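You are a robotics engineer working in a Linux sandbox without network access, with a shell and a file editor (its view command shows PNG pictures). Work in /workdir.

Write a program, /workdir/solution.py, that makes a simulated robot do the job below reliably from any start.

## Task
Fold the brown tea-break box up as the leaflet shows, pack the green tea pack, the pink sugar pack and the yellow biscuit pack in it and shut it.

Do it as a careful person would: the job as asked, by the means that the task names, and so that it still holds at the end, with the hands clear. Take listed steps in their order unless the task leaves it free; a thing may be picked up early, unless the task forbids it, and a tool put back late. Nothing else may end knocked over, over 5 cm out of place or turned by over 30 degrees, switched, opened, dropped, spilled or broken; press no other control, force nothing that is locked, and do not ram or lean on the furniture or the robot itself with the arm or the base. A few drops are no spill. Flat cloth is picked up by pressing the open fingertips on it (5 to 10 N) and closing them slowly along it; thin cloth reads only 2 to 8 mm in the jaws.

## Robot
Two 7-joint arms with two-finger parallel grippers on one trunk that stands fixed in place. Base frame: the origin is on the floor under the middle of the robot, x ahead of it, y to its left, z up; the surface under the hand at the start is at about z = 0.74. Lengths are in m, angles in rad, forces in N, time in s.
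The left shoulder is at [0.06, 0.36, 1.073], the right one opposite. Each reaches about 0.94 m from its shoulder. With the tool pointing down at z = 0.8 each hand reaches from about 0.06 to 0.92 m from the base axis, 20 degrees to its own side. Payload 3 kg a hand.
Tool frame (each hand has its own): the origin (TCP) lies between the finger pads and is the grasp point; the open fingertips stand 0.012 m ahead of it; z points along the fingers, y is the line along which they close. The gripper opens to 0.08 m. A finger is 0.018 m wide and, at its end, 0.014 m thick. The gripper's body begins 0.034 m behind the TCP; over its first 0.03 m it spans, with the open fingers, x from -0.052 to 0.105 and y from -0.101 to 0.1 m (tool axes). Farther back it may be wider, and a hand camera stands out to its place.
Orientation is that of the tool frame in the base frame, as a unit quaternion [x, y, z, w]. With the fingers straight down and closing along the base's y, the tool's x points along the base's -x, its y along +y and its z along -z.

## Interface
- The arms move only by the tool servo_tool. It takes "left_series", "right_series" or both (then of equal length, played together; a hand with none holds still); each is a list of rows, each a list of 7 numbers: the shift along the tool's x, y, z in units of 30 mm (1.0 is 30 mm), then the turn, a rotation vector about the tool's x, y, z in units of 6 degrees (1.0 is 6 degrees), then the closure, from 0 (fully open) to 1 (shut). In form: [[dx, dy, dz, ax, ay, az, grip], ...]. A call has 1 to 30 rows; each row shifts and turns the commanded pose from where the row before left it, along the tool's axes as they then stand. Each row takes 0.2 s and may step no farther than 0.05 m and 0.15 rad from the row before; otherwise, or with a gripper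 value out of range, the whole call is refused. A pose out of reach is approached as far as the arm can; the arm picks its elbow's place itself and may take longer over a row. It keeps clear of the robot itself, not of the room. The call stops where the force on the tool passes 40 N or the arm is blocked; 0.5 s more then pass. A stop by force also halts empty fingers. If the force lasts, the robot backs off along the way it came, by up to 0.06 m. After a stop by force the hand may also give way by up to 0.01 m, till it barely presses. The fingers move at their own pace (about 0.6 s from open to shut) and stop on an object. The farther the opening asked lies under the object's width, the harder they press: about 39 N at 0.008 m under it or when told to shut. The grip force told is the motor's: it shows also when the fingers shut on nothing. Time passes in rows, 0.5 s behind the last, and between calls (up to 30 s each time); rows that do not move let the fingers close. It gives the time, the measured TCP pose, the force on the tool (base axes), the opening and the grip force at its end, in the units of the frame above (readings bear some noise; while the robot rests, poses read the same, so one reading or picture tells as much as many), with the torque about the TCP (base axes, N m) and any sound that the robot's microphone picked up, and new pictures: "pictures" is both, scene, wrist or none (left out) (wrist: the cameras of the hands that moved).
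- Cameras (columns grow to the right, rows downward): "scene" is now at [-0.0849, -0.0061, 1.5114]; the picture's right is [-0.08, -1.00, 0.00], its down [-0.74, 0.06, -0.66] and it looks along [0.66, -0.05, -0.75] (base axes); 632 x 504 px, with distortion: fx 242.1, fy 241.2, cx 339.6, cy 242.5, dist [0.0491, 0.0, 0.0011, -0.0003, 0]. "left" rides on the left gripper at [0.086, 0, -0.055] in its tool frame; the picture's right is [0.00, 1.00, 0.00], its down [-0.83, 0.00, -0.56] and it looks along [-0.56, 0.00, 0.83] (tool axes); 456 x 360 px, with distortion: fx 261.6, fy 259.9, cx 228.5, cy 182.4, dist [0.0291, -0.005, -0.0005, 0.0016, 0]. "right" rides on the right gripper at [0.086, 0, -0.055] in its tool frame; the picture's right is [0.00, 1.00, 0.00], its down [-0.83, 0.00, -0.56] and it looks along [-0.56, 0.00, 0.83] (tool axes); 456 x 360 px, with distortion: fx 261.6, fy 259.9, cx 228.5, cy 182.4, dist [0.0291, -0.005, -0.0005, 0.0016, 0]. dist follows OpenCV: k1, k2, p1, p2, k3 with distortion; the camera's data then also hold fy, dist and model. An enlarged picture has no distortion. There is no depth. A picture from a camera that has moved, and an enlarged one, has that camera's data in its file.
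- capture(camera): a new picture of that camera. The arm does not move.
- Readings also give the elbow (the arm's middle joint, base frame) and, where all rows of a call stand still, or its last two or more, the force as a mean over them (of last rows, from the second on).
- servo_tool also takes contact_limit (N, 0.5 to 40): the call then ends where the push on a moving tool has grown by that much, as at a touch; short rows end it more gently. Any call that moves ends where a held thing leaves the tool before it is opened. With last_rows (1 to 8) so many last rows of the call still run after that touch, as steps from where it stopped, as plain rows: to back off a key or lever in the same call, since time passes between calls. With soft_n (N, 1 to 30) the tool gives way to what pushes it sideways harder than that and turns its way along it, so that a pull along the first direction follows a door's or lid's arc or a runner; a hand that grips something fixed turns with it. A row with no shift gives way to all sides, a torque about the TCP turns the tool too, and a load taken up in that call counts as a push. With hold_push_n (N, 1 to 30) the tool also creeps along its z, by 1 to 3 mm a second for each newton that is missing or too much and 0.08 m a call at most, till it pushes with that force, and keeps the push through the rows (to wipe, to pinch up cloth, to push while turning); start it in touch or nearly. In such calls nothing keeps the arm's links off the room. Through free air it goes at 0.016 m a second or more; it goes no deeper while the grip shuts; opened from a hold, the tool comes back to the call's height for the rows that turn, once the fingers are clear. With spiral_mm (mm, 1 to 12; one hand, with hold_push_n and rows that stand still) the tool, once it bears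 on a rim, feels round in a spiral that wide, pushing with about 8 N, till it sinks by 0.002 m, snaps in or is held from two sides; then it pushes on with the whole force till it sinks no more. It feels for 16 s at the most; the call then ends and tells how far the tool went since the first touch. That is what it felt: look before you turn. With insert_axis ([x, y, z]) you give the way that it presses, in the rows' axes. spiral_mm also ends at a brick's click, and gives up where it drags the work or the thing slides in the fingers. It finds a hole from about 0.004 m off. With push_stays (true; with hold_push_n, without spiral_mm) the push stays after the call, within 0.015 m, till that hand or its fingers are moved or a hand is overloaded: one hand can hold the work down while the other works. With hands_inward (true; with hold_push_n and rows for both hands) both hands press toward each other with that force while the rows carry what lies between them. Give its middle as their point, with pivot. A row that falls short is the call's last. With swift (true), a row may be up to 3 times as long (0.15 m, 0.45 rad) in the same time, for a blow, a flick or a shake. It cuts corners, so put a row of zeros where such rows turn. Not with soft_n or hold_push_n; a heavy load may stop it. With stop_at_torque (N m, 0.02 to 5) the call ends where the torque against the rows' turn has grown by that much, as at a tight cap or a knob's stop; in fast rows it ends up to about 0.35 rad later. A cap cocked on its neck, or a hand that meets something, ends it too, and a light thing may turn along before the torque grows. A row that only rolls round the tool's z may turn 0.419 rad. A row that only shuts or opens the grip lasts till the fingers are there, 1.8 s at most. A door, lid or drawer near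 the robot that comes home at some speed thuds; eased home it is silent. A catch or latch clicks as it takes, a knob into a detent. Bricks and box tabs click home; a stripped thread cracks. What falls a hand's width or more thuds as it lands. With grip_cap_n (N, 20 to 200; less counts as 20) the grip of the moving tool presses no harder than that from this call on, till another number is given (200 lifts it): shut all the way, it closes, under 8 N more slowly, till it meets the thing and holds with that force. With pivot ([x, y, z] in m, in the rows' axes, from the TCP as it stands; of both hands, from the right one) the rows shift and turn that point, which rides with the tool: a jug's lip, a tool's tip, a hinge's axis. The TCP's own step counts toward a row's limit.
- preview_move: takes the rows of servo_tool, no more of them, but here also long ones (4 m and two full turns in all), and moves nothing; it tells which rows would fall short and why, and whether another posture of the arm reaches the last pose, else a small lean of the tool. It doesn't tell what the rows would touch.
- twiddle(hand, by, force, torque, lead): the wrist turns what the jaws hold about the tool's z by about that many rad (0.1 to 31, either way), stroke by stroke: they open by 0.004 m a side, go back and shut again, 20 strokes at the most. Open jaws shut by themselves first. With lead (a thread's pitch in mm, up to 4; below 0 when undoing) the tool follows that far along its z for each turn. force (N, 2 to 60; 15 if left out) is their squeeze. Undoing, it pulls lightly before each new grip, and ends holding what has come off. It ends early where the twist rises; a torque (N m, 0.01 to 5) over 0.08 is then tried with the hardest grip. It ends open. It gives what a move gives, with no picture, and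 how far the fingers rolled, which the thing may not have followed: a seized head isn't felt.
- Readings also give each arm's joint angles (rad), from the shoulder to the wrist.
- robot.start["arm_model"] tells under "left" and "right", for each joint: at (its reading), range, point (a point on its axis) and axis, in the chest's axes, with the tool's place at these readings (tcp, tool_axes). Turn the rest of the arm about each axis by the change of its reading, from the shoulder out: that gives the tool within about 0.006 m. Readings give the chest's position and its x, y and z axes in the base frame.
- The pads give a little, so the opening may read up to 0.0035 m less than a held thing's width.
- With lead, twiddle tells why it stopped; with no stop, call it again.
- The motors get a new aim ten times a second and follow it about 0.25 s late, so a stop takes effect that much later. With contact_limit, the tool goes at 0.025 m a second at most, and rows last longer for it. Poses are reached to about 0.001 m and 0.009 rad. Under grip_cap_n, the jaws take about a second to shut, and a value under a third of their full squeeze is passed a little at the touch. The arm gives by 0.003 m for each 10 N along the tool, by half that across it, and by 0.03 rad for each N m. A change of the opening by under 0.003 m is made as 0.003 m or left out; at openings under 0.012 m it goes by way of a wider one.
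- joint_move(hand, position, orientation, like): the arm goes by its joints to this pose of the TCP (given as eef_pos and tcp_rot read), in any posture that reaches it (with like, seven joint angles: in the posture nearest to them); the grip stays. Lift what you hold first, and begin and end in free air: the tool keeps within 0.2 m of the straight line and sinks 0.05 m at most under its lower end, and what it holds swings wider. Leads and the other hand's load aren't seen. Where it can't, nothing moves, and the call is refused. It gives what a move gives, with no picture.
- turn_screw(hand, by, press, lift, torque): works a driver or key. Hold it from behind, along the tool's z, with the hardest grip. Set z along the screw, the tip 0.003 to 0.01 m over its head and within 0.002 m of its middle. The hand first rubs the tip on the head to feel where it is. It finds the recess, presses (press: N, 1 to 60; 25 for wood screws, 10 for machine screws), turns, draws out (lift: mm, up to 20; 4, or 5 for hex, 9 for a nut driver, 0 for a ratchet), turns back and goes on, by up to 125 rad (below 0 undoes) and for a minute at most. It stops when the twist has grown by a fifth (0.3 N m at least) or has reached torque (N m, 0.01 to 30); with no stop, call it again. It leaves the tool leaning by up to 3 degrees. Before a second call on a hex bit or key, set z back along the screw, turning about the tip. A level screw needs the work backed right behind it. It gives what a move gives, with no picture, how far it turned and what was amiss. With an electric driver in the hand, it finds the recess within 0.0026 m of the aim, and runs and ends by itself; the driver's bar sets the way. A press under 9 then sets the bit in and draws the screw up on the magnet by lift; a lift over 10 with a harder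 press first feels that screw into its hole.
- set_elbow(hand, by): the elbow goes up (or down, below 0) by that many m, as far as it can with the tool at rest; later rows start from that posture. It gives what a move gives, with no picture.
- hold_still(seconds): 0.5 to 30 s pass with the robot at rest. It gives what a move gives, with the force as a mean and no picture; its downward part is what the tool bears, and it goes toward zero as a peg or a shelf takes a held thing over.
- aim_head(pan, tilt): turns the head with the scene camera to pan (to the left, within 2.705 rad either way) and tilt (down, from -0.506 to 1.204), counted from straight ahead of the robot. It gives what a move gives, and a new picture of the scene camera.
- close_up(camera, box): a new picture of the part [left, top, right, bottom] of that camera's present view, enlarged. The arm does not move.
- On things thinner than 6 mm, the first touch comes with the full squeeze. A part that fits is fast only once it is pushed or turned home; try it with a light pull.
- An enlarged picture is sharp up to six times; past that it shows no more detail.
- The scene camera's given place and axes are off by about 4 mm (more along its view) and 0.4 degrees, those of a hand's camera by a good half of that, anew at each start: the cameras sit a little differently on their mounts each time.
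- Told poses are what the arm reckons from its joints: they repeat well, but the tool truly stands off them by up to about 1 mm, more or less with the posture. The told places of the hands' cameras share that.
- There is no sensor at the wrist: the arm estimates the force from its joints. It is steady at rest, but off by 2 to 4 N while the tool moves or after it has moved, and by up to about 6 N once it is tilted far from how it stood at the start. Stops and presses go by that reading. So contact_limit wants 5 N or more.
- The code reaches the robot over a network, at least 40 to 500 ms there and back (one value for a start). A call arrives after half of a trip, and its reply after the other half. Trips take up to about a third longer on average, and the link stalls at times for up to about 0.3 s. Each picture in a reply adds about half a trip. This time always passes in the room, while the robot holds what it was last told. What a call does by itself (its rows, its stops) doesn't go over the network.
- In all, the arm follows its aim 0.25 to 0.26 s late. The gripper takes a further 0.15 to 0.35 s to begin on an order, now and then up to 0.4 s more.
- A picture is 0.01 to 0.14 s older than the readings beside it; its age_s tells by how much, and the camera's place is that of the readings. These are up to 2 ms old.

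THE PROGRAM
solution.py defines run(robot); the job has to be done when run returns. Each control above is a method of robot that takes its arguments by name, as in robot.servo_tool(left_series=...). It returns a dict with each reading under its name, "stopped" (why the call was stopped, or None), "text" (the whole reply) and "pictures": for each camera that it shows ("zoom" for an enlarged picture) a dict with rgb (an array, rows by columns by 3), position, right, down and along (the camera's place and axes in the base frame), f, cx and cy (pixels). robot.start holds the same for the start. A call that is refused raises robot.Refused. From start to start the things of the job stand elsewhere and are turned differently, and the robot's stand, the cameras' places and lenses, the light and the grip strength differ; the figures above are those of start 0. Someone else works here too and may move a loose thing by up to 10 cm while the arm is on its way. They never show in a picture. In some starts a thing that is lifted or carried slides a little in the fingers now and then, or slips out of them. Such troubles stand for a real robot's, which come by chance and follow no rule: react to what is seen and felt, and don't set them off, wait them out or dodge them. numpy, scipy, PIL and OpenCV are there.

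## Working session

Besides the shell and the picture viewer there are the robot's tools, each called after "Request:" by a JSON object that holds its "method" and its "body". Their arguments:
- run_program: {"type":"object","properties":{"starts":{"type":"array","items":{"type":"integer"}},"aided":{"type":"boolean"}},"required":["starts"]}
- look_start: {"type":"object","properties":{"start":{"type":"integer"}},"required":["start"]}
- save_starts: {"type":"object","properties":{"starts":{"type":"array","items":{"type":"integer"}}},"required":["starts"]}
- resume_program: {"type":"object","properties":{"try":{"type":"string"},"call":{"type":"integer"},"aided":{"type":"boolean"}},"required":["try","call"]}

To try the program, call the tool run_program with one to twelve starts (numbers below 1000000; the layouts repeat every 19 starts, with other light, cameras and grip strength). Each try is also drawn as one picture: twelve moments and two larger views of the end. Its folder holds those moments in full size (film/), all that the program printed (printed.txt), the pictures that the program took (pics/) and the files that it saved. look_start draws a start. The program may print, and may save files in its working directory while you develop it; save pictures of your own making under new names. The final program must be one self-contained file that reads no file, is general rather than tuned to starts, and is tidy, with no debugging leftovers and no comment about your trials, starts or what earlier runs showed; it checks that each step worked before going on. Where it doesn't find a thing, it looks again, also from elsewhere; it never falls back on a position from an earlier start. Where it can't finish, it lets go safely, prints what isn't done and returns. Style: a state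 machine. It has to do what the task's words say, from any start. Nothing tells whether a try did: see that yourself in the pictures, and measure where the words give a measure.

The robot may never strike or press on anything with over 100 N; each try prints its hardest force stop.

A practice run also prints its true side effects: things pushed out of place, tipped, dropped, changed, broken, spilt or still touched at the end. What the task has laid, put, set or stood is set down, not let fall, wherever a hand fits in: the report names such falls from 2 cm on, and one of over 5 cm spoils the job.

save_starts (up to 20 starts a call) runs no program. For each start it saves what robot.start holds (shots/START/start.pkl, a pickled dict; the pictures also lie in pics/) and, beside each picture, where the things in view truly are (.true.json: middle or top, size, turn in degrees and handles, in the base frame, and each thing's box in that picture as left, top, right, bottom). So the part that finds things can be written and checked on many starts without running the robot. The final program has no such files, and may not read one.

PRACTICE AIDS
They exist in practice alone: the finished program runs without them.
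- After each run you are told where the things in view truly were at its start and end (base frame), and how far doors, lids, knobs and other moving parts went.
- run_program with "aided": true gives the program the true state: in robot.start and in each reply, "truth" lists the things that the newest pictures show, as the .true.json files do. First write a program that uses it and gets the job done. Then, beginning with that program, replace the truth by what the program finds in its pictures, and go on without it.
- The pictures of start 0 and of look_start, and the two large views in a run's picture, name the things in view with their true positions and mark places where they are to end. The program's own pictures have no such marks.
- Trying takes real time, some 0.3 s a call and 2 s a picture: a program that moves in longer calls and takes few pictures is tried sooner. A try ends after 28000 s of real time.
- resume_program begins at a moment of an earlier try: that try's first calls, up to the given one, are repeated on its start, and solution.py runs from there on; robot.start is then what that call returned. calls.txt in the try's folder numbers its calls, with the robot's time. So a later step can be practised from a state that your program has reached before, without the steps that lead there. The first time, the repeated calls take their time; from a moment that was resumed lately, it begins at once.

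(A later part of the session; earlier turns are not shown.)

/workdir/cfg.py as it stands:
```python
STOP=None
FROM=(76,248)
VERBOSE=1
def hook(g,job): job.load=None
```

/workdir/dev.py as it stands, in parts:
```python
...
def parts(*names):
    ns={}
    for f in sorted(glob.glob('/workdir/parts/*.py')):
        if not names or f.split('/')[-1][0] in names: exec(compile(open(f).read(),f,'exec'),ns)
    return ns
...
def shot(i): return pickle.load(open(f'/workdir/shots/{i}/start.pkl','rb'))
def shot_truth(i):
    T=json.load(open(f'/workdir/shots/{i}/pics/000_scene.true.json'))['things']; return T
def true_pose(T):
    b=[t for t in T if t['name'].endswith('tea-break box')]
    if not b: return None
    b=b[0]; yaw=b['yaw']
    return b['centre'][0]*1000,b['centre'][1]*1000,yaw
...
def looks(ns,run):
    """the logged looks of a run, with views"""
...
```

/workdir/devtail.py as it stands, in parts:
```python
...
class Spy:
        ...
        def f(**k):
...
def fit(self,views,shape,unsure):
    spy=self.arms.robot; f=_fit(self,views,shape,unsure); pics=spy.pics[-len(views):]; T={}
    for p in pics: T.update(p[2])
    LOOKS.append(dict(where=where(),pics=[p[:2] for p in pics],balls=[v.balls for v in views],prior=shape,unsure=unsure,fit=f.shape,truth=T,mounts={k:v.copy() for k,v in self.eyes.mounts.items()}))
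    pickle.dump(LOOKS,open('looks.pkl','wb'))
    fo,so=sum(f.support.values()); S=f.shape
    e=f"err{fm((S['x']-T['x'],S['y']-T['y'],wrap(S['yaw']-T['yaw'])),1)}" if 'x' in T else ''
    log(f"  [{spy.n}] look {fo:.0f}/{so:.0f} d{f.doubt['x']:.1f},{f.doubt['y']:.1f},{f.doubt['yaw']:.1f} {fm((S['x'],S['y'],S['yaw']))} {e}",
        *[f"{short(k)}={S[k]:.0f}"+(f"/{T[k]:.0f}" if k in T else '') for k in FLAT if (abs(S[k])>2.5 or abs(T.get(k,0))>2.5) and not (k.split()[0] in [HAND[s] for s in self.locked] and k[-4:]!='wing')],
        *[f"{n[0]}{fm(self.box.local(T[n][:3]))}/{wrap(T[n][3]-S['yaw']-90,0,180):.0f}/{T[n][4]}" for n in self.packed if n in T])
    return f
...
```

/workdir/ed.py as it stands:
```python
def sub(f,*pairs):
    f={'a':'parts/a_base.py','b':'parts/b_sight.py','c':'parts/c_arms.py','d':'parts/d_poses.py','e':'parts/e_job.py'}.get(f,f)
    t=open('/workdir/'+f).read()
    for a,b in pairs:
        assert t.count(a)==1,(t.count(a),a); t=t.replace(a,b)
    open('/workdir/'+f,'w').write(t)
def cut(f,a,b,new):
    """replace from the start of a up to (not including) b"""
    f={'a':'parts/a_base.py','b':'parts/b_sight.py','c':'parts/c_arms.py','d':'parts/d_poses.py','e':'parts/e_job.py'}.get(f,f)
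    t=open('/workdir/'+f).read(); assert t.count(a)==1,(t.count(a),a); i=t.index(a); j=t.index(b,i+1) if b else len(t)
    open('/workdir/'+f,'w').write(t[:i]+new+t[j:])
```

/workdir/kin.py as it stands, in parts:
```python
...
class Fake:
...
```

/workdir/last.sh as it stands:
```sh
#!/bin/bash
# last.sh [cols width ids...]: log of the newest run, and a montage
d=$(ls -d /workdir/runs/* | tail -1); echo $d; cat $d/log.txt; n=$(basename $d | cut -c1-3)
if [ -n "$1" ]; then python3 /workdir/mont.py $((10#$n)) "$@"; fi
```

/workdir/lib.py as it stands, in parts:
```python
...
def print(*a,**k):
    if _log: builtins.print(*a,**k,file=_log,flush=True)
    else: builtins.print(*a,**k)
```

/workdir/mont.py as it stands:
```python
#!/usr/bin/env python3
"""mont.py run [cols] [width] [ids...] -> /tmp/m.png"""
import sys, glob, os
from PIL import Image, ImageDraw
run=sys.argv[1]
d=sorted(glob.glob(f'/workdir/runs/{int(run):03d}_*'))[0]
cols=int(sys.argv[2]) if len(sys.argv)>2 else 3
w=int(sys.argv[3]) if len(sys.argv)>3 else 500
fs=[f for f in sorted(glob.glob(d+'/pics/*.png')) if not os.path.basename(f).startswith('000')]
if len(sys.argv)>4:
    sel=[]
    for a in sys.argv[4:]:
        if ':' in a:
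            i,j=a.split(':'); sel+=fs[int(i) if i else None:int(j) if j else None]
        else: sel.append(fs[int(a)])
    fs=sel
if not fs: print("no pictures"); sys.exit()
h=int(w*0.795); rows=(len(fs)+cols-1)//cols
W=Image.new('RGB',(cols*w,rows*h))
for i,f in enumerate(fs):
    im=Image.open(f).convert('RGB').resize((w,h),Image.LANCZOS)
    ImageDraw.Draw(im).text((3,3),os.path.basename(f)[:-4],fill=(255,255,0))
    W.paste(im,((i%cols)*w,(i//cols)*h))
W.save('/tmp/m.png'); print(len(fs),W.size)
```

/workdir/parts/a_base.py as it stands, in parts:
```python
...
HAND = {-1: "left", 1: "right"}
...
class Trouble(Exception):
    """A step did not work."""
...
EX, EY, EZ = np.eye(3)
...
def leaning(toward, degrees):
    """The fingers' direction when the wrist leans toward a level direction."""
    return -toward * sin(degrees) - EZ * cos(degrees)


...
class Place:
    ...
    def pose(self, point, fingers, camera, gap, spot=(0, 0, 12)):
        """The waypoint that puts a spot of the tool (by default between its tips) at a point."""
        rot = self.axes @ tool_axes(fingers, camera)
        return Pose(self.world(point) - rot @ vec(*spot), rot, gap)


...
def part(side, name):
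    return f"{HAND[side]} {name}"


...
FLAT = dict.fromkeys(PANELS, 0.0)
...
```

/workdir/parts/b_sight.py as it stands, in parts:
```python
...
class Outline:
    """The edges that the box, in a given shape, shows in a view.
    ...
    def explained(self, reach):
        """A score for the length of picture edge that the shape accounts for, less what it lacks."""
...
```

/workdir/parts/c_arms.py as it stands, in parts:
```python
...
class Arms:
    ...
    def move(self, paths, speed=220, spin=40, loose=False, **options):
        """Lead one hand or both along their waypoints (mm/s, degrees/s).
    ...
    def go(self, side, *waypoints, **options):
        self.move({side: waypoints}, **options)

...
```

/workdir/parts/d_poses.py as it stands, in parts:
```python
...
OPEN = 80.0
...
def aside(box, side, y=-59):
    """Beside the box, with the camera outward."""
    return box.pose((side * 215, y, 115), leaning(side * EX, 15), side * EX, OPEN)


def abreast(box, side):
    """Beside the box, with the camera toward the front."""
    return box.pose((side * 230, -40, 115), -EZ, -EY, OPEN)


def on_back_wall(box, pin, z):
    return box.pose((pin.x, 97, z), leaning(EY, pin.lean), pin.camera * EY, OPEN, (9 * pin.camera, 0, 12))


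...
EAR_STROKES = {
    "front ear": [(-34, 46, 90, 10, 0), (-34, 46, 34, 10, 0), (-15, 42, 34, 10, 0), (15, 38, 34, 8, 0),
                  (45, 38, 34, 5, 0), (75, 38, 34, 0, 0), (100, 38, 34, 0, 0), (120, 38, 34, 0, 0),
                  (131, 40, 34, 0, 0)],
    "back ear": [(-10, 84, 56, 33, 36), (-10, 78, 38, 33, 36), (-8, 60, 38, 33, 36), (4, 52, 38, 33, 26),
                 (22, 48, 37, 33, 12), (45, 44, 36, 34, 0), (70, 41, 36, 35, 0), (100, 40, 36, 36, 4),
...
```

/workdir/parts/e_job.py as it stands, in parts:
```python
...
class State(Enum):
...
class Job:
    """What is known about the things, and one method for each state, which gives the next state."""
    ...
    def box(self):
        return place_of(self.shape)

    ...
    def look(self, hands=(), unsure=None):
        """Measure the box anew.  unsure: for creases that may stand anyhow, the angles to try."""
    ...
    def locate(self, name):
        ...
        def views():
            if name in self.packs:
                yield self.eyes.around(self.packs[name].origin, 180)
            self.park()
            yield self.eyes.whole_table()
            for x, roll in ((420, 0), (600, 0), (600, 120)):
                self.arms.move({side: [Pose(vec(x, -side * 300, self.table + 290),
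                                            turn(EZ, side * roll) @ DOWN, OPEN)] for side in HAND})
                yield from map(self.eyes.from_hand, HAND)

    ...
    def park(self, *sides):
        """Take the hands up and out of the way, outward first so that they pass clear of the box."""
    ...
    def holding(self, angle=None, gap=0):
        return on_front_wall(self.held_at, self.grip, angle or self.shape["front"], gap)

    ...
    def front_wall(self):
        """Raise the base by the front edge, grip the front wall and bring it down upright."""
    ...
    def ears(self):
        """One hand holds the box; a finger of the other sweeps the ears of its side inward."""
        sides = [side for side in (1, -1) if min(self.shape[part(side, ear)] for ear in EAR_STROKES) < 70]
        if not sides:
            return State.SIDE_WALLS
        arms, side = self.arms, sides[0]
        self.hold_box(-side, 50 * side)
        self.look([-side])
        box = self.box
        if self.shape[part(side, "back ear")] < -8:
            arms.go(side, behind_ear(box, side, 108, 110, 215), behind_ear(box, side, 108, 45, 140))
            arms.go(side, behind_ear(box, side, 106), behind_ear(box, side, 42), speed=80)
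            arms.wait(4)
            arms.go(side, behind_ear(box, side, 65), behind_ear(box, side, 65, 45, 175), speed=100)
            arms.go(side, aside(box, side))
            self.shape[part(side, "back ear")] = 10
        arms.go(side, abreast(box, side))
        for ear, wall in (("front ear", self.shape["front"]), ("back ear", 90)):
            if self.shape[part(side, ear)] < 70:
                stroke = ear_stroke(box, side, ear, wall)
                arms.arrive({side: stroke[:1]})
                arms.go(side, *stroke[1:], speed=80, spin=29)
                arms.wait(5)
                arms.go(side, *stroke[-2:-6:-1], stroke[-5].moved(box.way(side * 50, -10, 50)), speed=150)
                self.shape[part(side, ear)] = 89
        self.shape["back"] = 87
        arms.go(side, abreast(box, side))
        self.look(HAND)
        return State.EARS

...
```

Request:
{"method": "resume_program", "body": {"try": "076_start1", "call": 248, "aided": true}}

```text
start 1: the program ran to its end; ended at 703 s after 153 calls; force stops 0; side effects: none; picture: runs/078_start1/film.png
truly, at the start (base frame, m): brown tea-break box middle [0.456, 0.022, 0.741], turned -88.0 degrees; green tea pack middle [0.764, 0.262, 0.749], turned 165.0 degrees; brown tea-break box inside top [0.46, 0.022, 0.743], turned -88.0 degrees; pink sugar pack middle [0.527, -0.311, 0.748], turned -104.0 degrees; yellow biscuit pack middle [0.62, -0.225, 0.749], turned 92.0 degrees; brown tea-break box right lid wing middle [0.639, -0.088, 0.741], turned to 0.0 degrees (shut 90.0, open 0.0); brown tea-break box right inner wall middle [0.462, -0.182, 0.741], turned to 0.0 degrees (shut 90.0, open 0.0); brown tea-break box right back ear middle [0.549, -0.102, 0.741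], turned to 0.0 degrees (shut 90.0, open 0.0); brown tea-break box left back ear middle [0.541, 0.15, 0.741], turned to 0.0 degrees (shut 90.0, open 0.0); brown tea-break box right wall top middle [0.461, -0.148, 0.741], turned to 0.0 degrees (shut 90.0, open 0.0); brown tea-break box left lid wing middle [0.633, 0.142, 0.741], turned to 0.0 degrees (shut 90.0, open 0.0); brown tea-break box left outer wall middle [0.452, 0.157, 0.741], turned to -0.0 degrees (shut 90.0, open 0.0); brown tea-break box left wall top middle [0.451, 0.191, 0.741], turned to 0.0 degrees (shut 90.0, open 0.0); brown tea-break box back wall middle [0.547, 0.024, 0.741], turned to -0.0 degrees (shut 90.0, open 0.0); brown tea-break box right outer wall middle [0.46, -0.113, 0.741], turned to -0.0 degrees (shut 90.0, open 0.0); brown tea-break box left inner wall middle [0.45, 0.226, 0.741], turned to 0.0 degrees (shut 90.0, open 0.0)
truly, at the end (base frame, m): brown tea-break box middle [0.525, -0.001, 0.741], turned -91.0 degrees; thumb nut middle [0.575, 0.52, 0.747], turned -90.0 degrees; cup sign middle [0.666, 0.515, 0.795], turned -90.0 degrees; thumb nut middle [0.575, 0.6, 0.747], turned -90.0 degrees; brown tea-break box right wall top middle [0.523, -0.101, 0.805], turned to 81.2 degrees (shut 90.0, open 0.0); brown tea-break box left wall top middle [0.527, 0.1, 0.805], turned to 81.4 degrees (shut 90.0, open 0.0); brown tea-break box right front ear middle [0.49, -0.1, 0.772], turned to 89.5 degrees (shut 90.0, open 0.0); brown tea-break box left front ear middle [0.494, 0.1, 0.772], turned to 89.5 degrees (shut 90.0, open 0.0); brown tea-break box right outer wall middle [0.523, -0.104, 0.773], turned to 89.6 degrees (shut 90.0, open 0.0); brown tea-break box left outer wall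 middle [0.527, 0.103, 0.773], turned to 89.6 degrees (shut 90.0, open 0.0); brown tea-break box right inner wall middle [0.523, -0.097, 0.775], turned to 98.0 degrees (shut 90.0, open 0.0); brown tea-break box right lid wing middle [0.524, -0.093, 0.779], turned to 89.1 degrees (shut 90.0, open 0.0); brown tea-break box left inner wall middle [0.527, 0.096, 0.775], turned to 97.8 degrees (shut 90.0, open 0.0); brown tea-break box left lid wing middle [0.527, 0.092, 0.779], turned to 89.1 degrees (shut 90.0, open 0.0); strainer middle [0.665, 0.615, 0.752], turned -90.0 degrees; drain funnel middle [0.765, 0.515, 0.778], turned -90.0 degrees
truly, parts that move: brown tea-break box right lid wing turns from 90 (shut) to 0 (open) degrees: 0 at the start, 0 to 140.1 on the way, 89.1 at the end; brown tea-break box right inner wall turns from 90 (shut) to 0 (open) degrees: 0 at the start, 0 to 98.7 on the way, 98 at the end; brown tea-break box right back ear turns from 90 (shut) to 0 (open) degrees: 0 at the start, 0 to 89.5 on the way, 89.5 at the end; brown tea-break box left back ear turns from 90 (shut) to 0 (open) degrees: 0 at the start, 0 to 90 on the way, 89.5 at the end; brown tea-break box right wall top turns from 90 (shut) to 0 (open) degrees: 0 at the start, 0 to 81.2 on the way, 81.2 at the end; brown tea-break box left lid wing turns from 90 (shut) to 0 (open) degrees: 0 at the start, 0 to 140.4 on the way, 89.1 at the end; brown tea-break box left outer wall turns from 90 (shut) to 0 (open) degrees: -0 at the start, -0 to 90.4 on the way, 89.6 at the end; brown tea-break box left wall top turns from 90 (shut) to 0 (open) degrees: 0 at the start, 0 to 81.4 on the way, 81.4 at the end
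```

```bash
cd /workdir; ./last.sh
```

```text
/workdir/runs/078_start1
resumed /workdir/runs/076_start1/state_0248_PACK.pkl
[248] t=448 PACK (elbow 0.00, Fmax 0)
  [249] look 1516/1680 d0.9,0.2,0.1 (530,1,-90) err(-0.4,0.2,-0.2) F=90 B=90/89
   slip pink (-6.9,10.2,-0.2)
  [260] look 1524/1684 d0.8,0.2,0.1 (530,1,-90) err(-0.3,0.3,-0.2) F=90/90 B=90/89
   slip pink (1.0,0.3,1.2)
[266] t=474 PACK (elbow -0.36, Fmax 3)
   [268] elbow right (0.04,-0.35,1.40) t=477.1
  [269] look 1524/1680 d0.8,0.2,0.1 (530,1,-90) err(-0.2,0.3,-0.2) F=90/90 B=90
   slip yellow (-8.1,11.6,-2.6)
  [280] look 1532/1680 d0.8,0.2,0.1 (530,1,-90) err(-0.2,0.3,-0.2) F=90/90 B=90/89 p(-50,3,11)/1/0
   slip yellow (1.4,-0.1,0.2)
[286] t=505 PACK (elbow -0.36, Fmax 3)
   [288] elbow right (0.04,-0.35,1.40) t=507.3
  [289] look 1524/1676 d0.8,0.2,0.1 (530,1,-90) err(-0.2,0.2,-0.2) F=90 B=91/89 p(-62,5,11)/0/0
   slip green (-11.5,13.7,-1.3)
  [300] look 1532/1676 d0.8,0.2,0.1 (530,1,-90) err(-0.1,0.2,-0.2) F=90/90 B=91/89 p(-62,5,11)/0/0 y(-14,8,12)/0/0
   slip green (0.8,0.8,0.9)
[306] t=532 PACK (elbow -0.35, Fmax 5)
   [308] elbow left (0.04,0.32,1.40) t=534.7
  [309] look 1536/1680 d0.8,0.2,0.1 (530,1,-90) err(-0.2,0.2,-0.2) F=90/90 B=91 p(-62,5,11)/0/0 y(-14,8,12)/0/0
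[309] t=535 WINGS (elbow -0.35, Fmax 3)
  [310] look 1536/1680 d0.8,0.2,0.1 (530,1,-90) err(-0.2,0.2,-0.2) F=91/90 B=91 p(-62,5,11)/0/0 g(45,7,12)/0/0 y(-14,8,12)/0/0
  [313] look 1376/1600 d0.3,0.2,0.1 (529,1,-90) err(-1.3,0.4,-0.4) F=90/90 B=90/89 p(-62,5,11)/0/0 g(45,7,12)/0/0 y(-14,8,12)/0/0
  [324] look 1440/1756 d0.2,0.2,0.1 (529,-0,-91) err(-0.8,-0.4,-0.6) F=90/90 B=90/89 p(-61,5,11)/1/0 g(46,7,12)/-0/0 y(-13,8,12)/1/0
  [339] look 1520/1736 d0.2,0.2,0.1 (531,1,-91) err(-1.2,0.5,-0.8) F=90/90 B=91/91 K=21 lw=83/83 p(-62,6,11)/1/0 g(44,9,12)/-0/0 y(-15,10,12)/1/0
[339] t=588 WINGS (elbow -0.27, Fmax 17)
   [343] elbow left (0.04,0.32,1.40) t=595.9
   [344] elbow right (0.04,-0.35,1.40) t=598.1
  [345] look 1564/1652 d0.9,0.2,0.1 (529,-1,-90) err(-0.2,-0.3,-0.4) F=90/90 B=91 K=22 lw=83/83 p(-60,2,11)/0/0 g(47,6,12)/-1/0 y(-13,6,12)/0/0
  [348] look 1296/1464 d0.3,0.2,0.1 (530,-1,-90) err(1.4,-0.3,-0.3) F=91/90 B=92/91 K=22/20 lw=83/83 p(-61,5,11)/0/0 g(46,8,12)/-1/0 y(-14,8,12)/0/0
  [359] look 1400/1564 d0.2,0.2,0.1 (530,0,-90) err(0.3,0.5,-0.1) F=90/90 B=92/91 K=23 lw=83/83 p(-62,5,11)/0/0 g(45,7,12)/0/0 y(-14,8,12)/0/0
  [368] look 1372/1540 d0.2,0.3,0.1 (531,0,-90) err(-0.3,0.4,0.1) F=90/90 B=92/90 L=-3/-1 K=22 lw=83/83 rw=82 p(-61,5,12)/-0/0 g(46,7,12)/-0/0 y(-14,8,12)/-0/0
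[368] t=635 WINGS (elbow -0.35, Fmax 17)
[368] t=635 SHUT (elbow 0.00, Fmax 0)
   [372] elbow left (0.04,0.32,1.40) t=643.5
   [373] elbow right (0.03,-0.35,1.40) t=645.7
  [374] look 1536/1632 d1.1,0.2,0.1 (529,1,-90) err(-0.8,-0.2,-0.0) F=90/90 B=92 L=-4 K=23 lw=83/83 rw=83/82 p(-62,3,11)/0/0 g(45,5,12)/0/0 y(-15,6,12)/0/0
  [377] look 1500/1604 d0.7,0.3,0.1 (529,1,-90) err(-0.7,-0.2,-0.1) F=90/90 B=92/90 L=-5/-1 K=23/20 lw=83/83 rw=83 p(-61,5,11)/0/0 g(46,7,12)/0/0 y(-14,8,12)/0/0
   [396] elbow left (0.04,0.32,1.40) t=699.6
   [397] elbow right (0.03,-0.35,1.40) t=701.9
  [398] look 1556/1612 d0.8,0.3,0.1 (525,-0,-91) err(0.0,0.6,-0.1) F=90/89 B=92 L=56 K=89 lw=90 rw=90/89 p(-61,1,11)/0/0 g(48,1,12)/0/0 y(-12,4,12)/0/0
  [398] TROUBLE Trouble the lid does not stay shut @ step:1634 shut:1630
    truth F=89 B=90 K=20 lO=90 lT=81 lI=98 lBe=90 lFe=90 lw=83 rO=90 rT=81 rI=98 rBe=90 rFe=90 rw=89 (525,-1,-91,0)
[401] t=702 END SHUT real 676 (elbow -0.35, Fmax 22)
```

```bash
cd /workdir; rm -f /tmp/m.png; python3 mont.py 78 3 560 -4 -3 -6
```

```text
3 (1680, 445)
```

View /tmp/m.png

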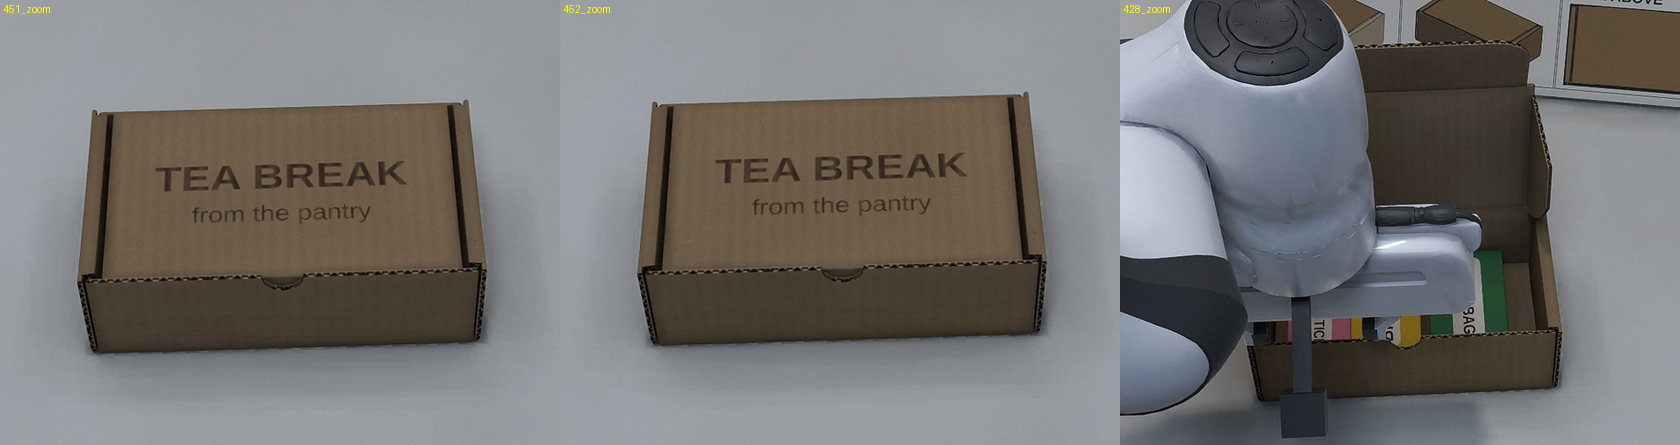

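```bash
cd /workdir; sed -n 50,80p dev.py; cat > t3.py <<'E'
import dev, numpy as np, pickle, glob, time
ns=dev.parts(); globals().update(ns)
def scores(views,shape,crease,angles): return [sum(Outline(v,{**shape,crease:a}).explained(5) for v in views) for a in angles]
for run,keys,angles in (('076',['right front ear','right back ear','left front ear','left back ear'],range(-40,101,10)),('078',['left wing','right wing','tuck'],range(0,101,10))):
    for L,views in dev.looks(ns,run):
        if not any(k in L['where'] for k in('ears','wings','side_walls','shut')): continue
        for k in keys:
            t=time.time(); s=np.array(scores(views,L['fit'],k,angles)); print(L['pics'][0][0],len(views),k[:11].ljust(11),f"{L['fit'][k]:4.0f} best {angles[s.argmax()]:4d}",np.int32(s-s.max()))
E
python3 t3.py
```

```text
def looks(ns,run):
    """the logged looks of a run, with views"""
    d=sorted(glob.glob(f'/workdir/runs/{run}*'))[0]; out=pickle.load(open(d+'/looks.pkl','rb'))
    fs=[f for f in sorted(glob.glob(d+'/pics/*.png')) if '/000' not in f]
    calls=[int(l.split()[0].strip('.:')) for l in open(d+'/calls.txt') if ('close_up' in l or 'capture' in l)]
    calls=calls[-len(fs):]; by=dict(zip(calls,fs))
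    for L in out:
        L['files']=[by[n] for n,c in L['pics']]
        L['views']=lambda L=L:[ns['View'](c,pic(f),{k:v.copy() for k,v in L['mounts'].items()},b) for (n,c),f,b in zip(L['pics'],L['files'],L['balls'])]
    return outTraceback (most recent call last):
  File "/workdir/t3.py", line 5, in <module>
    for L,views in dev.looks(ns,run):
        ^^^^^^^
ValueError: too many values to unpack (expected 2)
```

```bash
cd /workdir; sed -i 's/for L,views in dev.looks(ns,run):/for L in dev.looks(ns,run):\n        views=L["views"]()/' t3.py; python3 t3.py
```

```text
116 1 right front   -0 best    0 [-28 -26 -24 -16   0 -13 -18 -20 -20 -22 -22 -24 -23 -23 -22]
116 1 right back   -38 best  -40 [  0 -18 -29 -32 -33 -32 -30 -28 -28 -25 -24 -25 -19 -19 -24]
116 1 left front    -1 best    0 [-26 -25 -22 -16   0 -10 -17 -19 -19 -21 -21 -21 -22 -22 -22]
116 1 left back e  -38 best  -40 [  0 -18 -30 -31 -35 -32 -31 -29 -28 -26 -25 -23 -21 -17 -14]
118 2 right front   -0 best   20 [-17 -14 -12 -12 -11  -1   0  -4  -8 -14 -16 -16 -18 -17 -18]
118 2 right back   -38 best   20 [ -3  -5  -3  -5  -2  -1   0   0  -1  -2  -3  -4  -4  -6 -16]
118 2 left front     1 best   10 [-2 -2 -1 -1  0  0  0  0  0  0  0  0  0  0  0]
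118 2 left back e  -38 best  -40 [0 0 0 0 0 0 0 0 0 0 0 0 0 0 0]
127 2 right front   89 best    0 [-35 -33 -31  -9   0 -12 -20 -21 -22 -23 -23 -25 -25 -25 -25]
127 2 right back    89 best  -40 [  0  -6 -27 -35 -39 -38 -36 -38 -38 -35 -34 -31 -30 -23 -33]
127 2 left front     1 best   60 [-27 -28 -29 -30   0  -7  -7  -8  -1   0   0  -3  -5  -3  -3]
127 2 left back e  -38 best   70 [-1 -1 -1 -1 -1 -1 -1 -1 -1 -1 -1  0  0 -1 -1]
144 3 right front   87 best   90 [-55 -57 -60 -52 -26 -28 -26 -26 -27 -28 -22 -19  -2   0 -12]
144 3 right back    86 best   90 [-30 -34 -37 -43 -48 -48 -46 -46 -44 -40 -30 -25 -11   0 -19]
144 3 left front     0 best   50 [-22 -23 -24 -25 -23  -2  -4  -7  -2   0   0  -3  -4  -3  -5]
144 3 left back e  -38 best  -40 [ 0  0  0  0  0  0  0  0  0  0  0  0  0 -1 -2]
152 1 right front   87 best   90 [-23 -24 -24 -21 -14 -16 -16 -17 -17 -16 -15 -14  -6   0  -6]
152 1 right back    85 best   90 [-25 -29 -30 -33 -37 -35 -33 -32 -31 -27 -26 -20  -2   0  -9]
152 1 left front    -1 best    0 [-35 -32 -30 -19   0 -10 -19 -22 -22 -24 -24 -24 -25 -25 -21]
152 1 left back e  -38 best  -40 [  0 -15 -33 -36 -37 -37 -35 -35 -38 -36 -35 -31 -29 -27 -17]
154 2 right front   88 best   30 [-5 -5 -6 -5 -2  0  0  0  0  0  0  0  0  0  0]
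154 2 right back    85 best  -40 [0 0 0 0 0 0 0 0 0 0 0 0 0 0 0]
154 2 left front    -1 best    0 [-4 -5 -7 -6  0 -3 -6 -6 -6 -6 -6 -6 -6 -6 -7]
154 2 left back e  -38 best   30 [-23 -19 -16  -7  -4  -4  -3   0  -1  -2  -3  -5  -6  -7 -19]
163 2 right front   88 best   70 [-29 -29 -27 -28 -18 -11 -11 -12  -9  -9  -7   0  -1   0  -7]
163 2 right back    85 best   90 [-2 -2 -2 -2 -2 -2 -2 -2 -2 -2 -2 -2  0  0 -1]
163 2 left front    89 best    0 [-35 -34 -29  -9   0 -12 -21 -22 -22 -24 -24 -24 -24 -25 -25]
163 2 left back e   89 best  -40 [  0  -5 -30 -36 -35 -36 -35 -35 -35 -32 -32 -29 -26 -24 -28]
180 3 right front   86 best   90 [-26 -26 -24 -23 -17  -6  -8  -7  -7  -7  -5  -1  -2   0  -7]
180 3 right back    85 best   90 [-1 -1 -1 -1 -1 -1 -1 -1 -1 -1 -1 -1  0  0  0]
180 3 left front    87 best   90 [-64 -63 -58 -44 -33 -32 -34 -34 -38 -30 -28 -27  -5   0 -18]
180 3 left back e   83 best   80 [-24 -27 -28 -31 -34 -34 -36 -35 -34 -34 -23 -24   0  -8 -18]
184 3 right front   86 best   90 [-30 -31 -21 -13 -10 -10  -7  -6  -7  -7  -6  -4  -2   0  -8]
184 3 right back    86 best   80 [ 0  0  0  0  0  0  0  0  0  0  0  0  0 -1  0]
184 3 left front    86 best    0 [-43 -40 -30 -10   0 -19 -23 -23 -23 -19 -21 -20 -18 -22 -21]
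184 3 left back e   82 best  100 [-16 -18 -20 -24 -27 -30 -32 -33 -33 -32 -30 -32  -2  -2   0]
212 1 right front   87 best  100 [-28 -27 -27 -17 -12 -14 -14 -13 -13 -12 -12 -10  -5   0   0]
212 1 right back    85 best   80 [-13 -14 -21 -15 -18 -21 -26 -27 -26 -22 -21 -15   0  -4  -1]
212 1 left front    86 best  100 [-26 -26 -27 -27 -27 -26 -23 -23 -23 -21 -20 -18  -7  -5   0]
212 1 left back e   84 best  100 [-25 -28 -30 -30 -31 -31 -29 -30 -30 -29 -29 -27  -8  -6   0]
214 2 right front   88 best   10 [-30 -30 -30 -14  -5   0  -4 -11 -17 -17 -17 -17 -17 -18 -18]
214 2 right back    85 best   30 [-20 -18 -16  -7  -3  -2  -1   0   0  -2  -1  -4  -5  -6 -20]
214 2 left front    86 best  -40 [0 0 0 0 0 0 0 0 0 0 0 0 0 0 0]
214 2 left back e   84 best  -40 [0 0 0 0 0 0 0 0 0 0 0 0 0 0 0]
224 3 right front   86 best    0 [-36 -31 -29 -24   0  -2 -25 -29 -27 -24 -21 -19 -17 -10 -14]
224 3 right back    85 best  -40 [  0  -2  -3  -4  -6  -7  -9 -11 -10 -10  -4  -6  -3   0  -4]
224 3 left front    86 best   60 [-16 -19 -19 -19  -4  -2  -5  -4  -2  -2   0   0  -4  -5 -10]
224 3 left back e   84 best   70 [-1 -1 -1 -1 -1 -1 -1 -6 -7 -6 -2  0 -1 -1 -4]
310 1 left wing      1 best    0 [  0  -6 -28 -39 -41 -46 -47 -50 -49 -49 -67]
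310 1 right wing     0 best    0 [  0  -6 -30 -39 -41 -45 -48 -52 -48 -47 -66]
310 1 tuck           2 best    0 [   0  -30  -34  -39  -43  -80  -89  -96 -102 -105 -105]
312 2 left wing      0 best    0 [  0  -5 -26 -39 -44 -46 -49 -51 -49 -49 -68]
312 2 right wing     0 best    0 [0 0 0 0 0 0 0 0 0 0 0]
312 2 tuck           2 best    0 [  0 -12 -33 -34 -37 -77 -73 -73 -85 -87 -87]
322 3 left wing     82 best    0 [  0  -6 -29 -36 -38 -42 -43 -48 -45 -46 -67]
322 3 right wing     0 best    0 [0 0 0 0 0 0 0 0 0 0 0]
322 3 tuck          21 best    0 [  0 -30 -35 -35 -37 -69 -72 -75 -81 -78 -80]
337 3 left wing     83 best   80 [-35 -36 -36 -38 -32 -31 -29 -23   0  -7 -33]
337 3 right wing     0 best    0 [0 0 0 0 0 0 0 0 0 0 0]
337 3 tuck          21 best   20 [-46 -43   0 -48 -52 -48 -87 -92 -90 -89 -90]
345 1 left wing     83 best   80 [-37 -39 -39 -40 -38 -37 -35 -23   0 -13 -39]
345 1 right wing     0 best    0 [  0  -7 -31 -40 -44 -44 -50 -48 -46 -46 -66]
345 1 tuck          22 best   20 [ -45  -44    0  -58  -68  -81 -111 -118 -124 -124 -125]
347 2 left wing     83 best    0 [0 0 0 0 0 0 0 0 0 0 0]
347 2 right wing     2 best    0 [  0  -8 -27 -37 -42 -44 -46 -44 -43 -44 -65]
347 2 tuck          22 best   20 [-12  -9   0 -16 -21 -18 -44 -46 -46 -46 -46]
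357 3 left wing     83 best    0 [0 0 0 0 0 0 0 0 0 0 0]
357 3 right wing    82 best    0 [  0  -7 -29 -38 -44 -45 -49 -48 -46 -45 -64]
357 3 tuck          23 best   20 [ -6  -8   0 -13 -16  -5 -29 -35 -38 -38 -38]
366 3 left wing     83 best    0 [0 0 0 0 0 0 0 0 0 0 0]
366 3 right wing    82 best   80 [-33 -33 -33 -33 -33 -32 -27 -24   0 -14 -36]
366 3 tuck          22 best   20 [ -7 -10   0 -14 -12 -14 -29 -30 -33 -34 -36]
374 1 left wing     83 best   80 [-35 -36 -30 -31 -30 -29 -27 -22   0  -8 -25]
374 1 right wing    83 best   80 [-38 -40 -41 -34 -33 -30 -29 -23   0 -12 -32]
374 1 tuck          23 best   20 [ -35  -38    0  -44  -49  -52  -94 -100 -103 -110 -113]
376 2 left wing     90 best   70 [ -4  -6  -9 -12 -13  -6  -1   0   0   0   0]
376 2 right wing    90 best   80 [-38 -38 -39 -37 -35 -31 -22  -3   0  -3  -3]
376 2 tuck          90 best  100 [-133 -136 -139 -138 -140 -141 -133 -127 -113   -6    0]
398 1 left wing     90 best   90 [-20 -20 -22 -20 -19 -16 -14  -9  -8   0   0]
398 1 right wing    90 best   90 [-23 -22 -25 -21 -20 -17 -15 -10   0   0  -1]
398 1 tuck          89 best   10 [ -9   0 -28 -27 -18  -7  -7 -10  -8  -8 -18]
```

```bash
cd /workdir; python3 - <<'E'
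from ed import *
sub('devtail.py',("prior=shape,unsure=unsure,fit=f.shape,","prior=dict(shape),unsure=unsure,fit=dict(f.shape),"))
sub('e',("""        arms.go(side, abreast(box, side))
        self.look(HAND)
        return State.EARS
""","""        arms.go(side, abreast(box, side))
        self.look(HAND, unsure={part(side, ear): range(-40, 101, 10) for ear in EAR_STROKES})
        if min(self.shape[part(side, ear)] for ear in EAR_STROKES) < 70:
            raise Trouble(f"an ear at the {HAND[side]} does not stay in")
        return State.EARS
"""),
("""        arms.go(side, aside(box, side))
        self.look(HAND)
        return State.WINGS
""","""        arms.go(side, aside(box, side))
        self.look(HAND, unsure={part(side, "wing"): range(0, 101, 10)})
        if self.shape[part(side, "wing")] < 65:
            raise Trouble(f"the {HAND[side]} wing does not stay folded")
        return State.WINGS
"""),
("""        self.park()
        self.shape.update({"lid": 91, "tuck": 90, "left wing": 90, "right wing": 90})
        self.look(unsure={"lid": range(0, 95, 5)})
""","""        self.park()
        arms.move({side: [peering(box, side)] for side in HAND})
        self.shape.update({"lid": 91, "tuck": 90, "left wing": 90, "right wing": 90})
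        self.look(HAND, unsure={"lid": range(0, 95, 5)})
        self.park()
"""))
sub('d',("def on_back_wall(",'''def peering(box, side):
    """Beside the box, with the camera looking low across its top."""
    return box.pose((side * 215, -20, 135), leaning(side * EX, 35), side * EX, OPEN)


def on_back_wall('''))
E
python3 kin.py 9 PLACE_BLANK -v | grep -A40 "CLEAR_TABLE" | cut -c1-170
```

```text
9 CLEAR_TABLE 16s
    front_wall:1313 l [ 2.66 -0.39  0.27 -1.16] e0.32 r [1.82 0.26 1.03 0.8 ] e-0.29 aa53
    front_wall:1319>pin:1100 r [1.79 0.25 0.95 0.77] e-0.29 aa48
    front_wall:1319>pin:1101 r [1.79 0.25 0.94 0.77] e-0.28 aa51
    front_wall:1319>pin:1103 r [1.78 0.24 0.92 0.77] e-0.28 aa53
    front_wall:1323 l [ 2.59 -0.68  0.15 -0.93] e0.30 aa46
    front_wall:1324 l [ 2.57 -0.71  0.13 -0.9 ] e0.29 aa48
    front_wall:1325 l [ 2.57 -0.72  0.12 -0.89] e0.29 aa50
    front_wall:1328 l [ 2.55 -0.71  0.13 -0.91] e0.29 aa44
    front_wall:1328 l [ 2.54 -0.71  0.14 -0.91] e0.29 aa44
    front_wall:1328 l [ 2.55 -0.71  0.13 -0.91] e0.29 aa41
    front_wall:1328 l [ 2.57 -0.71  0.12 -0.91] e0.29 aa38
    front_wall:1328 l [ 2.58 -0.71  0.11 -0.9 ] e0.30 aa37
    front_wall:1328 l [ 2.6  -0.71  0.1  -0.9 ] e0.30 aa39
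    front_wall:1328 l [ 2.62 -0.7   0.09 -0.9 ] e0.30 aa45
    front_wall:1328 l [ 2.63 -0.7   0.08 -0.91] e0.31 aa54
    front_wall:1328 l [ 2.63 -0.69  0.06 -0.9 ] e0.31 aa51
    front_wall:1335 l [ 2.69 -1.06 -0.46 -0.38] e0.17 aa77
    front_wall:1336 l [ 2.64 -0.97 -0.56 -0.38] e0.14 aa63
    front_wall:1337 l [ 2.55 -1.03 -0.51 -0.33] e0.14 aa45
    front_wall:1338 l [ 2.32 -1.84 -0.35  0.36] e0.20 aa44
    front_wall:1340 l [ 2.43 -2.   -0.09  0.39] e0.28 aa68
    front_wall:1345>unpin:1109 r [1.79 0.25 0.93 0.77] e-0.28 aa61
    front_wall:1345>unpin:1110 r [1.83 0.26 1.02 0.8 ] e-0.29 aa45
    front_wall:1346>park:1093 r [ 2.37 -0.07  0.57  0.89] e-0.32 aa167
    front_wall:1346>park:1095J right [ 0.16  0.21  0.18  2.37 -0.07  0.57  0.89] [-0.2  -0.34  0.11  2.69  0.05  0.79 -0.14]
    front_wall:1347 l [ 1.97 -2.32 -0.58  0.97] e0.14 aa292
9 FRONT_WALL TROUBLE an arm fell short by 38 mm, 10 degrees front_wall:1347 {'left': array([ 1.17,  0.79, -0.78,  1.97, -2.32, -0.58,  0.97]), 'right': array([-0.2 , -0.3
9 end FRONT_WALL t=69 calls=35
```

```bash
cd /workdir; cat > t3.py <<'E'
import sys, kin, dev, numpy as np
from kin import *
np.set_printoptions(precision=2,suppress=True,linewidth=200)
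def one(n,x,y,yaw,k):
    st=dev.shot(n); F=Fake(st); job=Job(F); A=job.arms
    def feel(side,pose,force):
        A.go(side,job.holding()._replace(pos=job.holding().pos*(1,1,0)+(0,0,788))); return True
    A.feel=feel; job.look=lambda *a,**k:[None]
    job.shape=dict(FLAT,x=x,y=y,yaw=yaw,z=740.); job.park(); F.worst={}
    opts=LO(job.box)
    if k>=len(opts): return None
    kin.ns['lifting_options']=lambda b:opts[k:k+1]
    g,p=opts[k]; s=f'{g.side:+d}/{g.x:+d}/{g.camera:+d}/{p.camera:+d}/{p.lean}'
    try: job.front_wall()
    except Trouble as e: return s+(' PREV' if 'cannot' in str(e) else ' FAIL')
    W={k:v[0] for k,v in F.worst.items()}
    return s+f" j6 {min(W['lj6'],W['rj6']):.2f} j{min(W[h+j] for h in 'lr' for j in ('j4','j5','j7')):.2f} ey{W['ey']:.2f} aa{W['aa']:.0f}"
LO=kin.ns['lifting_options']
for n in map(int,sys.argv[1:]):
    x,y,yaw=dev.true_pose(dev.shot_truth(n)); print(n,f'{x:.0f},{y:.0f},{yaw:.0f}',' | '.join(filter(None,(one(n,x,y,yaw,k) for k in range(5)))),flush=True)
E
(python3 t3.py 0 1 2 3 4 5 6 7 8 9 > /tmp/k1.txt & python3 t3.py 10 11 12 13 14 15 16 17 18 > /tmp/k2.txt; wait); cat /tmp/k1.txt /tmp/k2.txt
```

```text
0 573,54,-91 -1/-45/-1/-1/32 PREV | +1/+45/+1/-1/32 j6 0.80 j0.33 ey-0.35 aa30 | -1/-45/-1/+1/16 PREV | +1/+45/+1/+1/16 PREV | -1/-45/-1/+1/4 PREV
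1 456,22,-88 +1/+45/+1/-1/32 j6 0.70 j0.23 ey-0.37 aa36 | -1/-45/-1/-1/32 j6 0.74 j0.21 ey-0.35 aa32 | +1/+45/+1/+1/16 j6 0.70 j0.23 ey-0.37 aa11 | -1/-45/-1/+1/16 PREV | +1/+45/+1/+1/4 j6 0.70 j0.23 ey-0.37 aa18
2 526,-35,116 -1/+45/+1/+1/16 j6 0.34 j0.25 ey-0.35 aa52 | -1/+45/+1/+1/4 j6 0.73 j0.30 ey-0.35 aa29 | -1/-45/+1/+1/16 j6 0.38 j0.24 ey-0.35 aa37 | -1/-45/+1/+1/4 PREV | +1/-45/-1/-1/32 j6 0.25 j0.24 ey-0.39 aa16
3 419,-130,-73 -1/-45/-1/-1/32 j6 1.03 j0.24 ey-0.37 aa31 | +1/+45/+1/-1/32 PREV | +1/+45/-1/-1/32 PREV | +1/-45/+1/-1/32 PREV | -1/+45/-1/-1/32 PREV
4 442,-62,-64 +1/+45/+1/-1/32 j6 0.07 j0.14 ey-0.40 aa37 | +1/+45/-1/-1/32 PREV | +1/-45/+1/-1/32 FAIL | +1/+45/+1/+1/16 j6 0.07 j0.14 ey-0.40 aa52 | +1/-45/-1/-1/32 PREV
5 421,-10,-57 +1/+45/+1/-1/32 j6 0.11 j0.18 ey-0.36 aa37 | +1/+45/-1/-1/32 PREV | +1/-45/+1/-1/32 FAIL | +1/+45/+1/+1/16 j6 0.11 j0.18 ey-0.36 aa48 | +1/-45/-1/-1/32 PREV
6 394,-4,-85 +1/+45/+1/-1/32 j6 0.60 j0.13 ey-0.42 aa37 | -1/-45/-1/-1/32 j6 0.82 j0.15 ey-0.35 aa31 | +1/-45/+1/-1/32 j6 0.80 j0.18 ey-0.37 aa18 | +1/+45/+1/+1/16 j6 0.60 j0.13 ey-0.42 aa20 | -1/-45/-1/+1/16 PREV
7 403,-92,-91 -1/-45/-1/-1/32 j6 0.94 j0.20 ey-0.35 aa30 | -1/-45/-1/+1/16 PREV | -1/-45/-1/+1/4 PREV | -1/+45/-1/-1/32 j6 1.03 j0.24 ey-0.35 aa16 | +1/-45/+1/-1/32 j6 0.69 j0.14 ey-0.44 aa14
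8 397,-170,-88 -1/-45/-1/-1/32 j6 1.02 j0.23 ey-0.37 aa30 | -1/-45/-1/+1/16 PREV | -1/-45/-1/+1/4 PREV | -1/+45/-1/-1/32 j6 1.07 j0.26 ey-0.37 aa12 | -1/+45/-1/+1/16 PREV
9 465,35,-118 -1/-45/-1/-1/32 FAIL | -1/-45/+1/-1/32 PREV | -1/+45/-1/-1/32 j6 0.53 j0.22 ey-0.35 aa32 | -1/-45/-1/+1/16 FAIL | -1/+45/+1/-1/32 PREV
10 559,-5,-91 -1/-45/-1/-1/32 j6 0.81 j0.33 ey-0.36 aa31 | +1/+45/+1/-1/32 j6 0.68 j0.32 ey-0.35 aa32 | -1/-45/-1/+1/16 PREV | +1/+45/+1/+1/16 PREV | -1/-45/-1/+1/4 PREV
11 510,-74,-72 +1/+45/+1/-1/32 j6 0.19 j0.26 ey-0.36 aa37 | +1/+45/-1/-1/32 PREV | +1/+45/+1/+1/16 j6 0.19 j0.26 ey-0.36 aa40 | +1/-45/+1/-1/32 FAIL | +1/+45/-1/+1/16 PREV
12 427,-145,-127 -1/-45/-1/-1/32 j6 0.63 j0.27 ey-0.36 aa31 | -1/-45/+1/-1/32 PREV | -1/-45/-1/+1/16 PREV | -1/-45/+1/+1/16 PREV | -1/+45/-1/-1/32 j6 0.80 j0.24 ey-0.36 aa27
13 435,0,-61 +1/+45/+1/-1/32 j6 0.12 j0.22 ey-0.37 aa37 | +1/+45/-1/-1/32 PREV | +1/-45/+1/-1/32 j6 0.43 j0.20 ey-0.38 aa33 | +1/+45/+1/+1/16 j6 0.12 j0.22 ey-0.37 aa43 | +1/-45/-1/-1/32 PREV
14 418,55,-85 +1/+45/+1/-1/32 j6 0.74 j0.20 ey-0.36 aa35 | +1/+45/+1/+1/16 j6 0.74 j0.20 ey-0.36 aa9 | +1/+45/+1/+1/4 j6 0.74 j0.20 ey-0.36 aa19 | +1/-45/+1/-1/32 j6 0.92 j0.23 ey-0.35 aa19 | -1/-45/-1/-1/32 j6 0.72 j0.13 ey-0.35 aa34
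15 461,6,-99 -1/-45/-1/-1/32 j6 0.64 j0.23 ey-0.35 aa35 | -1/-45/-1/+1/16 j6 0.64 j0.23 ey-0.35 aa9 | +1/+45/+1/-1/32 j6 0.79 j0.23 ey-0.37 aa32 | -1/-45/-1/+1/4 j6 0.64 j0.23 ey-0.35 aa18 | -1/+45/-1/-1/32 j6 0.84 j0.25 ey-0.35 aa22
16 512,-163,42 +1/-45/-1/+1/16 j6 0.68 j0.31 ey-0.39 aa52 | +1/-45/-1/+1/4 j6 0.84 j0.33 ey-0.39 aa29 | +1/+45/-1/+1/16 j6 0.71 j0.29 ey-0.39 aa35 | +1/+45/-1/+1/4 PREV | -1/+45/+1/-1/32 PREV
17 382,26,-92 +1/+45/+1/-1/32 j6 0.75 j0.14 ey-0.38 aa36 | +1/+45/+1/+1/16 j6 0.75 j0.14 ey-0.38 aa8 | -1/-45/-1/-1/32 j6 0.71 j0.10 ey-0.35 aa35 | -1/+45/-1/-1/32 j6 0.88 j0.16 ey-0.35 aa16 | +1/+45/+1/+1/4 j6 0.75 j0.14 ey-0.38 aa18
18 567,23,-106 -1/-45/-1/-1/32 PREV | -1/-45/+1/-1/32 PREV | -1/-45/-1/+1/16 PREV | -1/-45/+1/+1/16 PREV | -1/-45/-1/+1/4 PREV
```

```bash
cd /workdir; grep -n -i "def " steps.py | cut -c1-150
```

```text
5:def ok(r):
8:def G(gap): return 1-gap/80
9:def tipat(B,P,z,x,g,ox=0,oy=None):
14:def press(R,h,P,top=3,depth=6.5,high=70):
16:def loaded(B,wp,F):
19:def pin_flap(R,B,s,h,X=222,lean=30):
22:def jaw(B,P,z,x,gap,side,depth=0):
26:def back(a): return V(0,sd(a),-cd(a))
27:def up(wp,d): return (wp[0]+Z*d/1000,)+wp[1:]
28:def front_wall(R,B,s,rep):
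32:    def E(y,z,lean=3,gap=80,depth=0,X=45): return jaw(B,(s*X,y,z),back(lean),V(s,0,0),gap,V(0,-1,0),depth)
33:    def A(a,b,**k): return E(59-179.5*cd(a)+b,179.5*sd(a),**k)
37:    def A(a,b,**k): return E(59-(179.5-b)*cd(a),(179.5-b)*sd(a),**k)
52:    def D(t,a):
56:def wallgrip(B,s,X,a,r,g,lean=0,hand=None):
60:def set_front(R,B,B2,s,X,r,rep):
67:def back_wall(R,B,s,a0,rep,top=143):
70:    def E(a,b,dz=0):
81:def worker(B,s,P,out,bk,gap,oy=7,oz=12,ox=0,yaw=0):
85:def earpt(s,e,wall,phi,ra,r=38):
89:def shift(wp,B,*d): return (wp[0]+B.R@V(*d)/1000,)+wp[1:]
90:def along(wp,d): return (wp[0]+wp[1][:,2]*d/1000,)+wp[1:]
91:def here(R,h,g=None): return (R.cmd[h][0],R.cmd[h][1],g)
92:def fix(B,s,a,g=1,r=46.5,X=68): return wallgrip(B,s,s*X,a,r,g,lean=10)
93:def take_front(R,B,s,a=68):
98:def ear(R,B,s,e,wall,rep,hold=5):
105:def nudge(R,B,s,rep):
110:def roll(R,B,s,rep,Yc=-30,a=80):
112:    def W(x,z,out=0,gap=gap,oy=14): return worker(B,s,V(s*x,Yc,z),out,0,gap,oy=oy)
124:    def C(b,r=38,**k): return W(102+r*cd(b),68+r*sd(b),**k)
126:    def S(x,z,gap): return worker(B,s,V(s*(x-gap/2),Yc,z),0,0,gap,oy=0)
135:def leave_front(R,B,s,a):
138:def behind(B,s,Y,Zt=30,X=128,lean=30):
141:def prepush(R,B,s,rep):
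146:def side(B,s,Y=-59): return B.tool(V(s*215,Y,115),V(-s*sd(15),0,-cd(15)),V(s,0,0),0)
147:def home(B,s): return B.tool(V(s*230,-40,115),-Z,V(0,-1,0),0)
148:def drag(R,B,B2,s,a):
151:def apex(L): return V(0,59-114.5*sd(L),64.5+114.5*cd(L))
152:def tuckgrip(B,s,L,beta,g=1,a=42,X=55,lean=8):
155:def wingpt(s,phi,r,Zt): return V(s*(92+r*cd(phi)),59-r*sd(phi),Zt)
157:def wing_path(B,s): return [worker(B,s,wingpt(s,p,r,z),0,bk,80,yaw=y) for p,r,z,bk,y in WING_RAKE]
158:def flank(B,s,X,Y,gap,Zt=130,lean=52):
161:def wing(R,B,s,rep,end=15,hold=6):
169:def palm(B,s,Y,Zt,tilt,gap,X=40,lean=0,side=0,deep=0):
172:def prebend(R,B,s,rep):
179:def hold(R,B,s,X=30,lean=3):
182:def unhold(R,B,s,X=30,lean=3):
185:def clamp(B,s,lam,tau,r=72,a=34,X=25):
189:def on_lid(B,s,lam,tilt,gap,r=72,X=25):
191:def jack(R,B,s,rep,X=72,lean=20,hold=4):
197:def vee(R,B,s,rep,X=25,tau=125):
201:def shut(R,B,s,rep,X=25,tau=125):
212:def rim(B,s,z,X=56,lean=10,gap=60,Y=-60):
215:def pin_rim(R,B,s):
218:def unpin_rim(R,B,s):
222:def vee(R,B,s,rep,X=35,tau=120):
228:def shut(R,B,s,rep,X=35,tau=120):
241:def sure(R,h,*w,**k):
249:def pair(B,s,f,b,X=35):
252:def lidpt(lam,r): return (59-r*cd(lam)+1.5*sd(lam),64.5+r*sd(lam)+1.5*cd(lam))
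253:def vee(R,B,s,rep,X=35):
256:def shut(R,B,s,rep,X=35):
```

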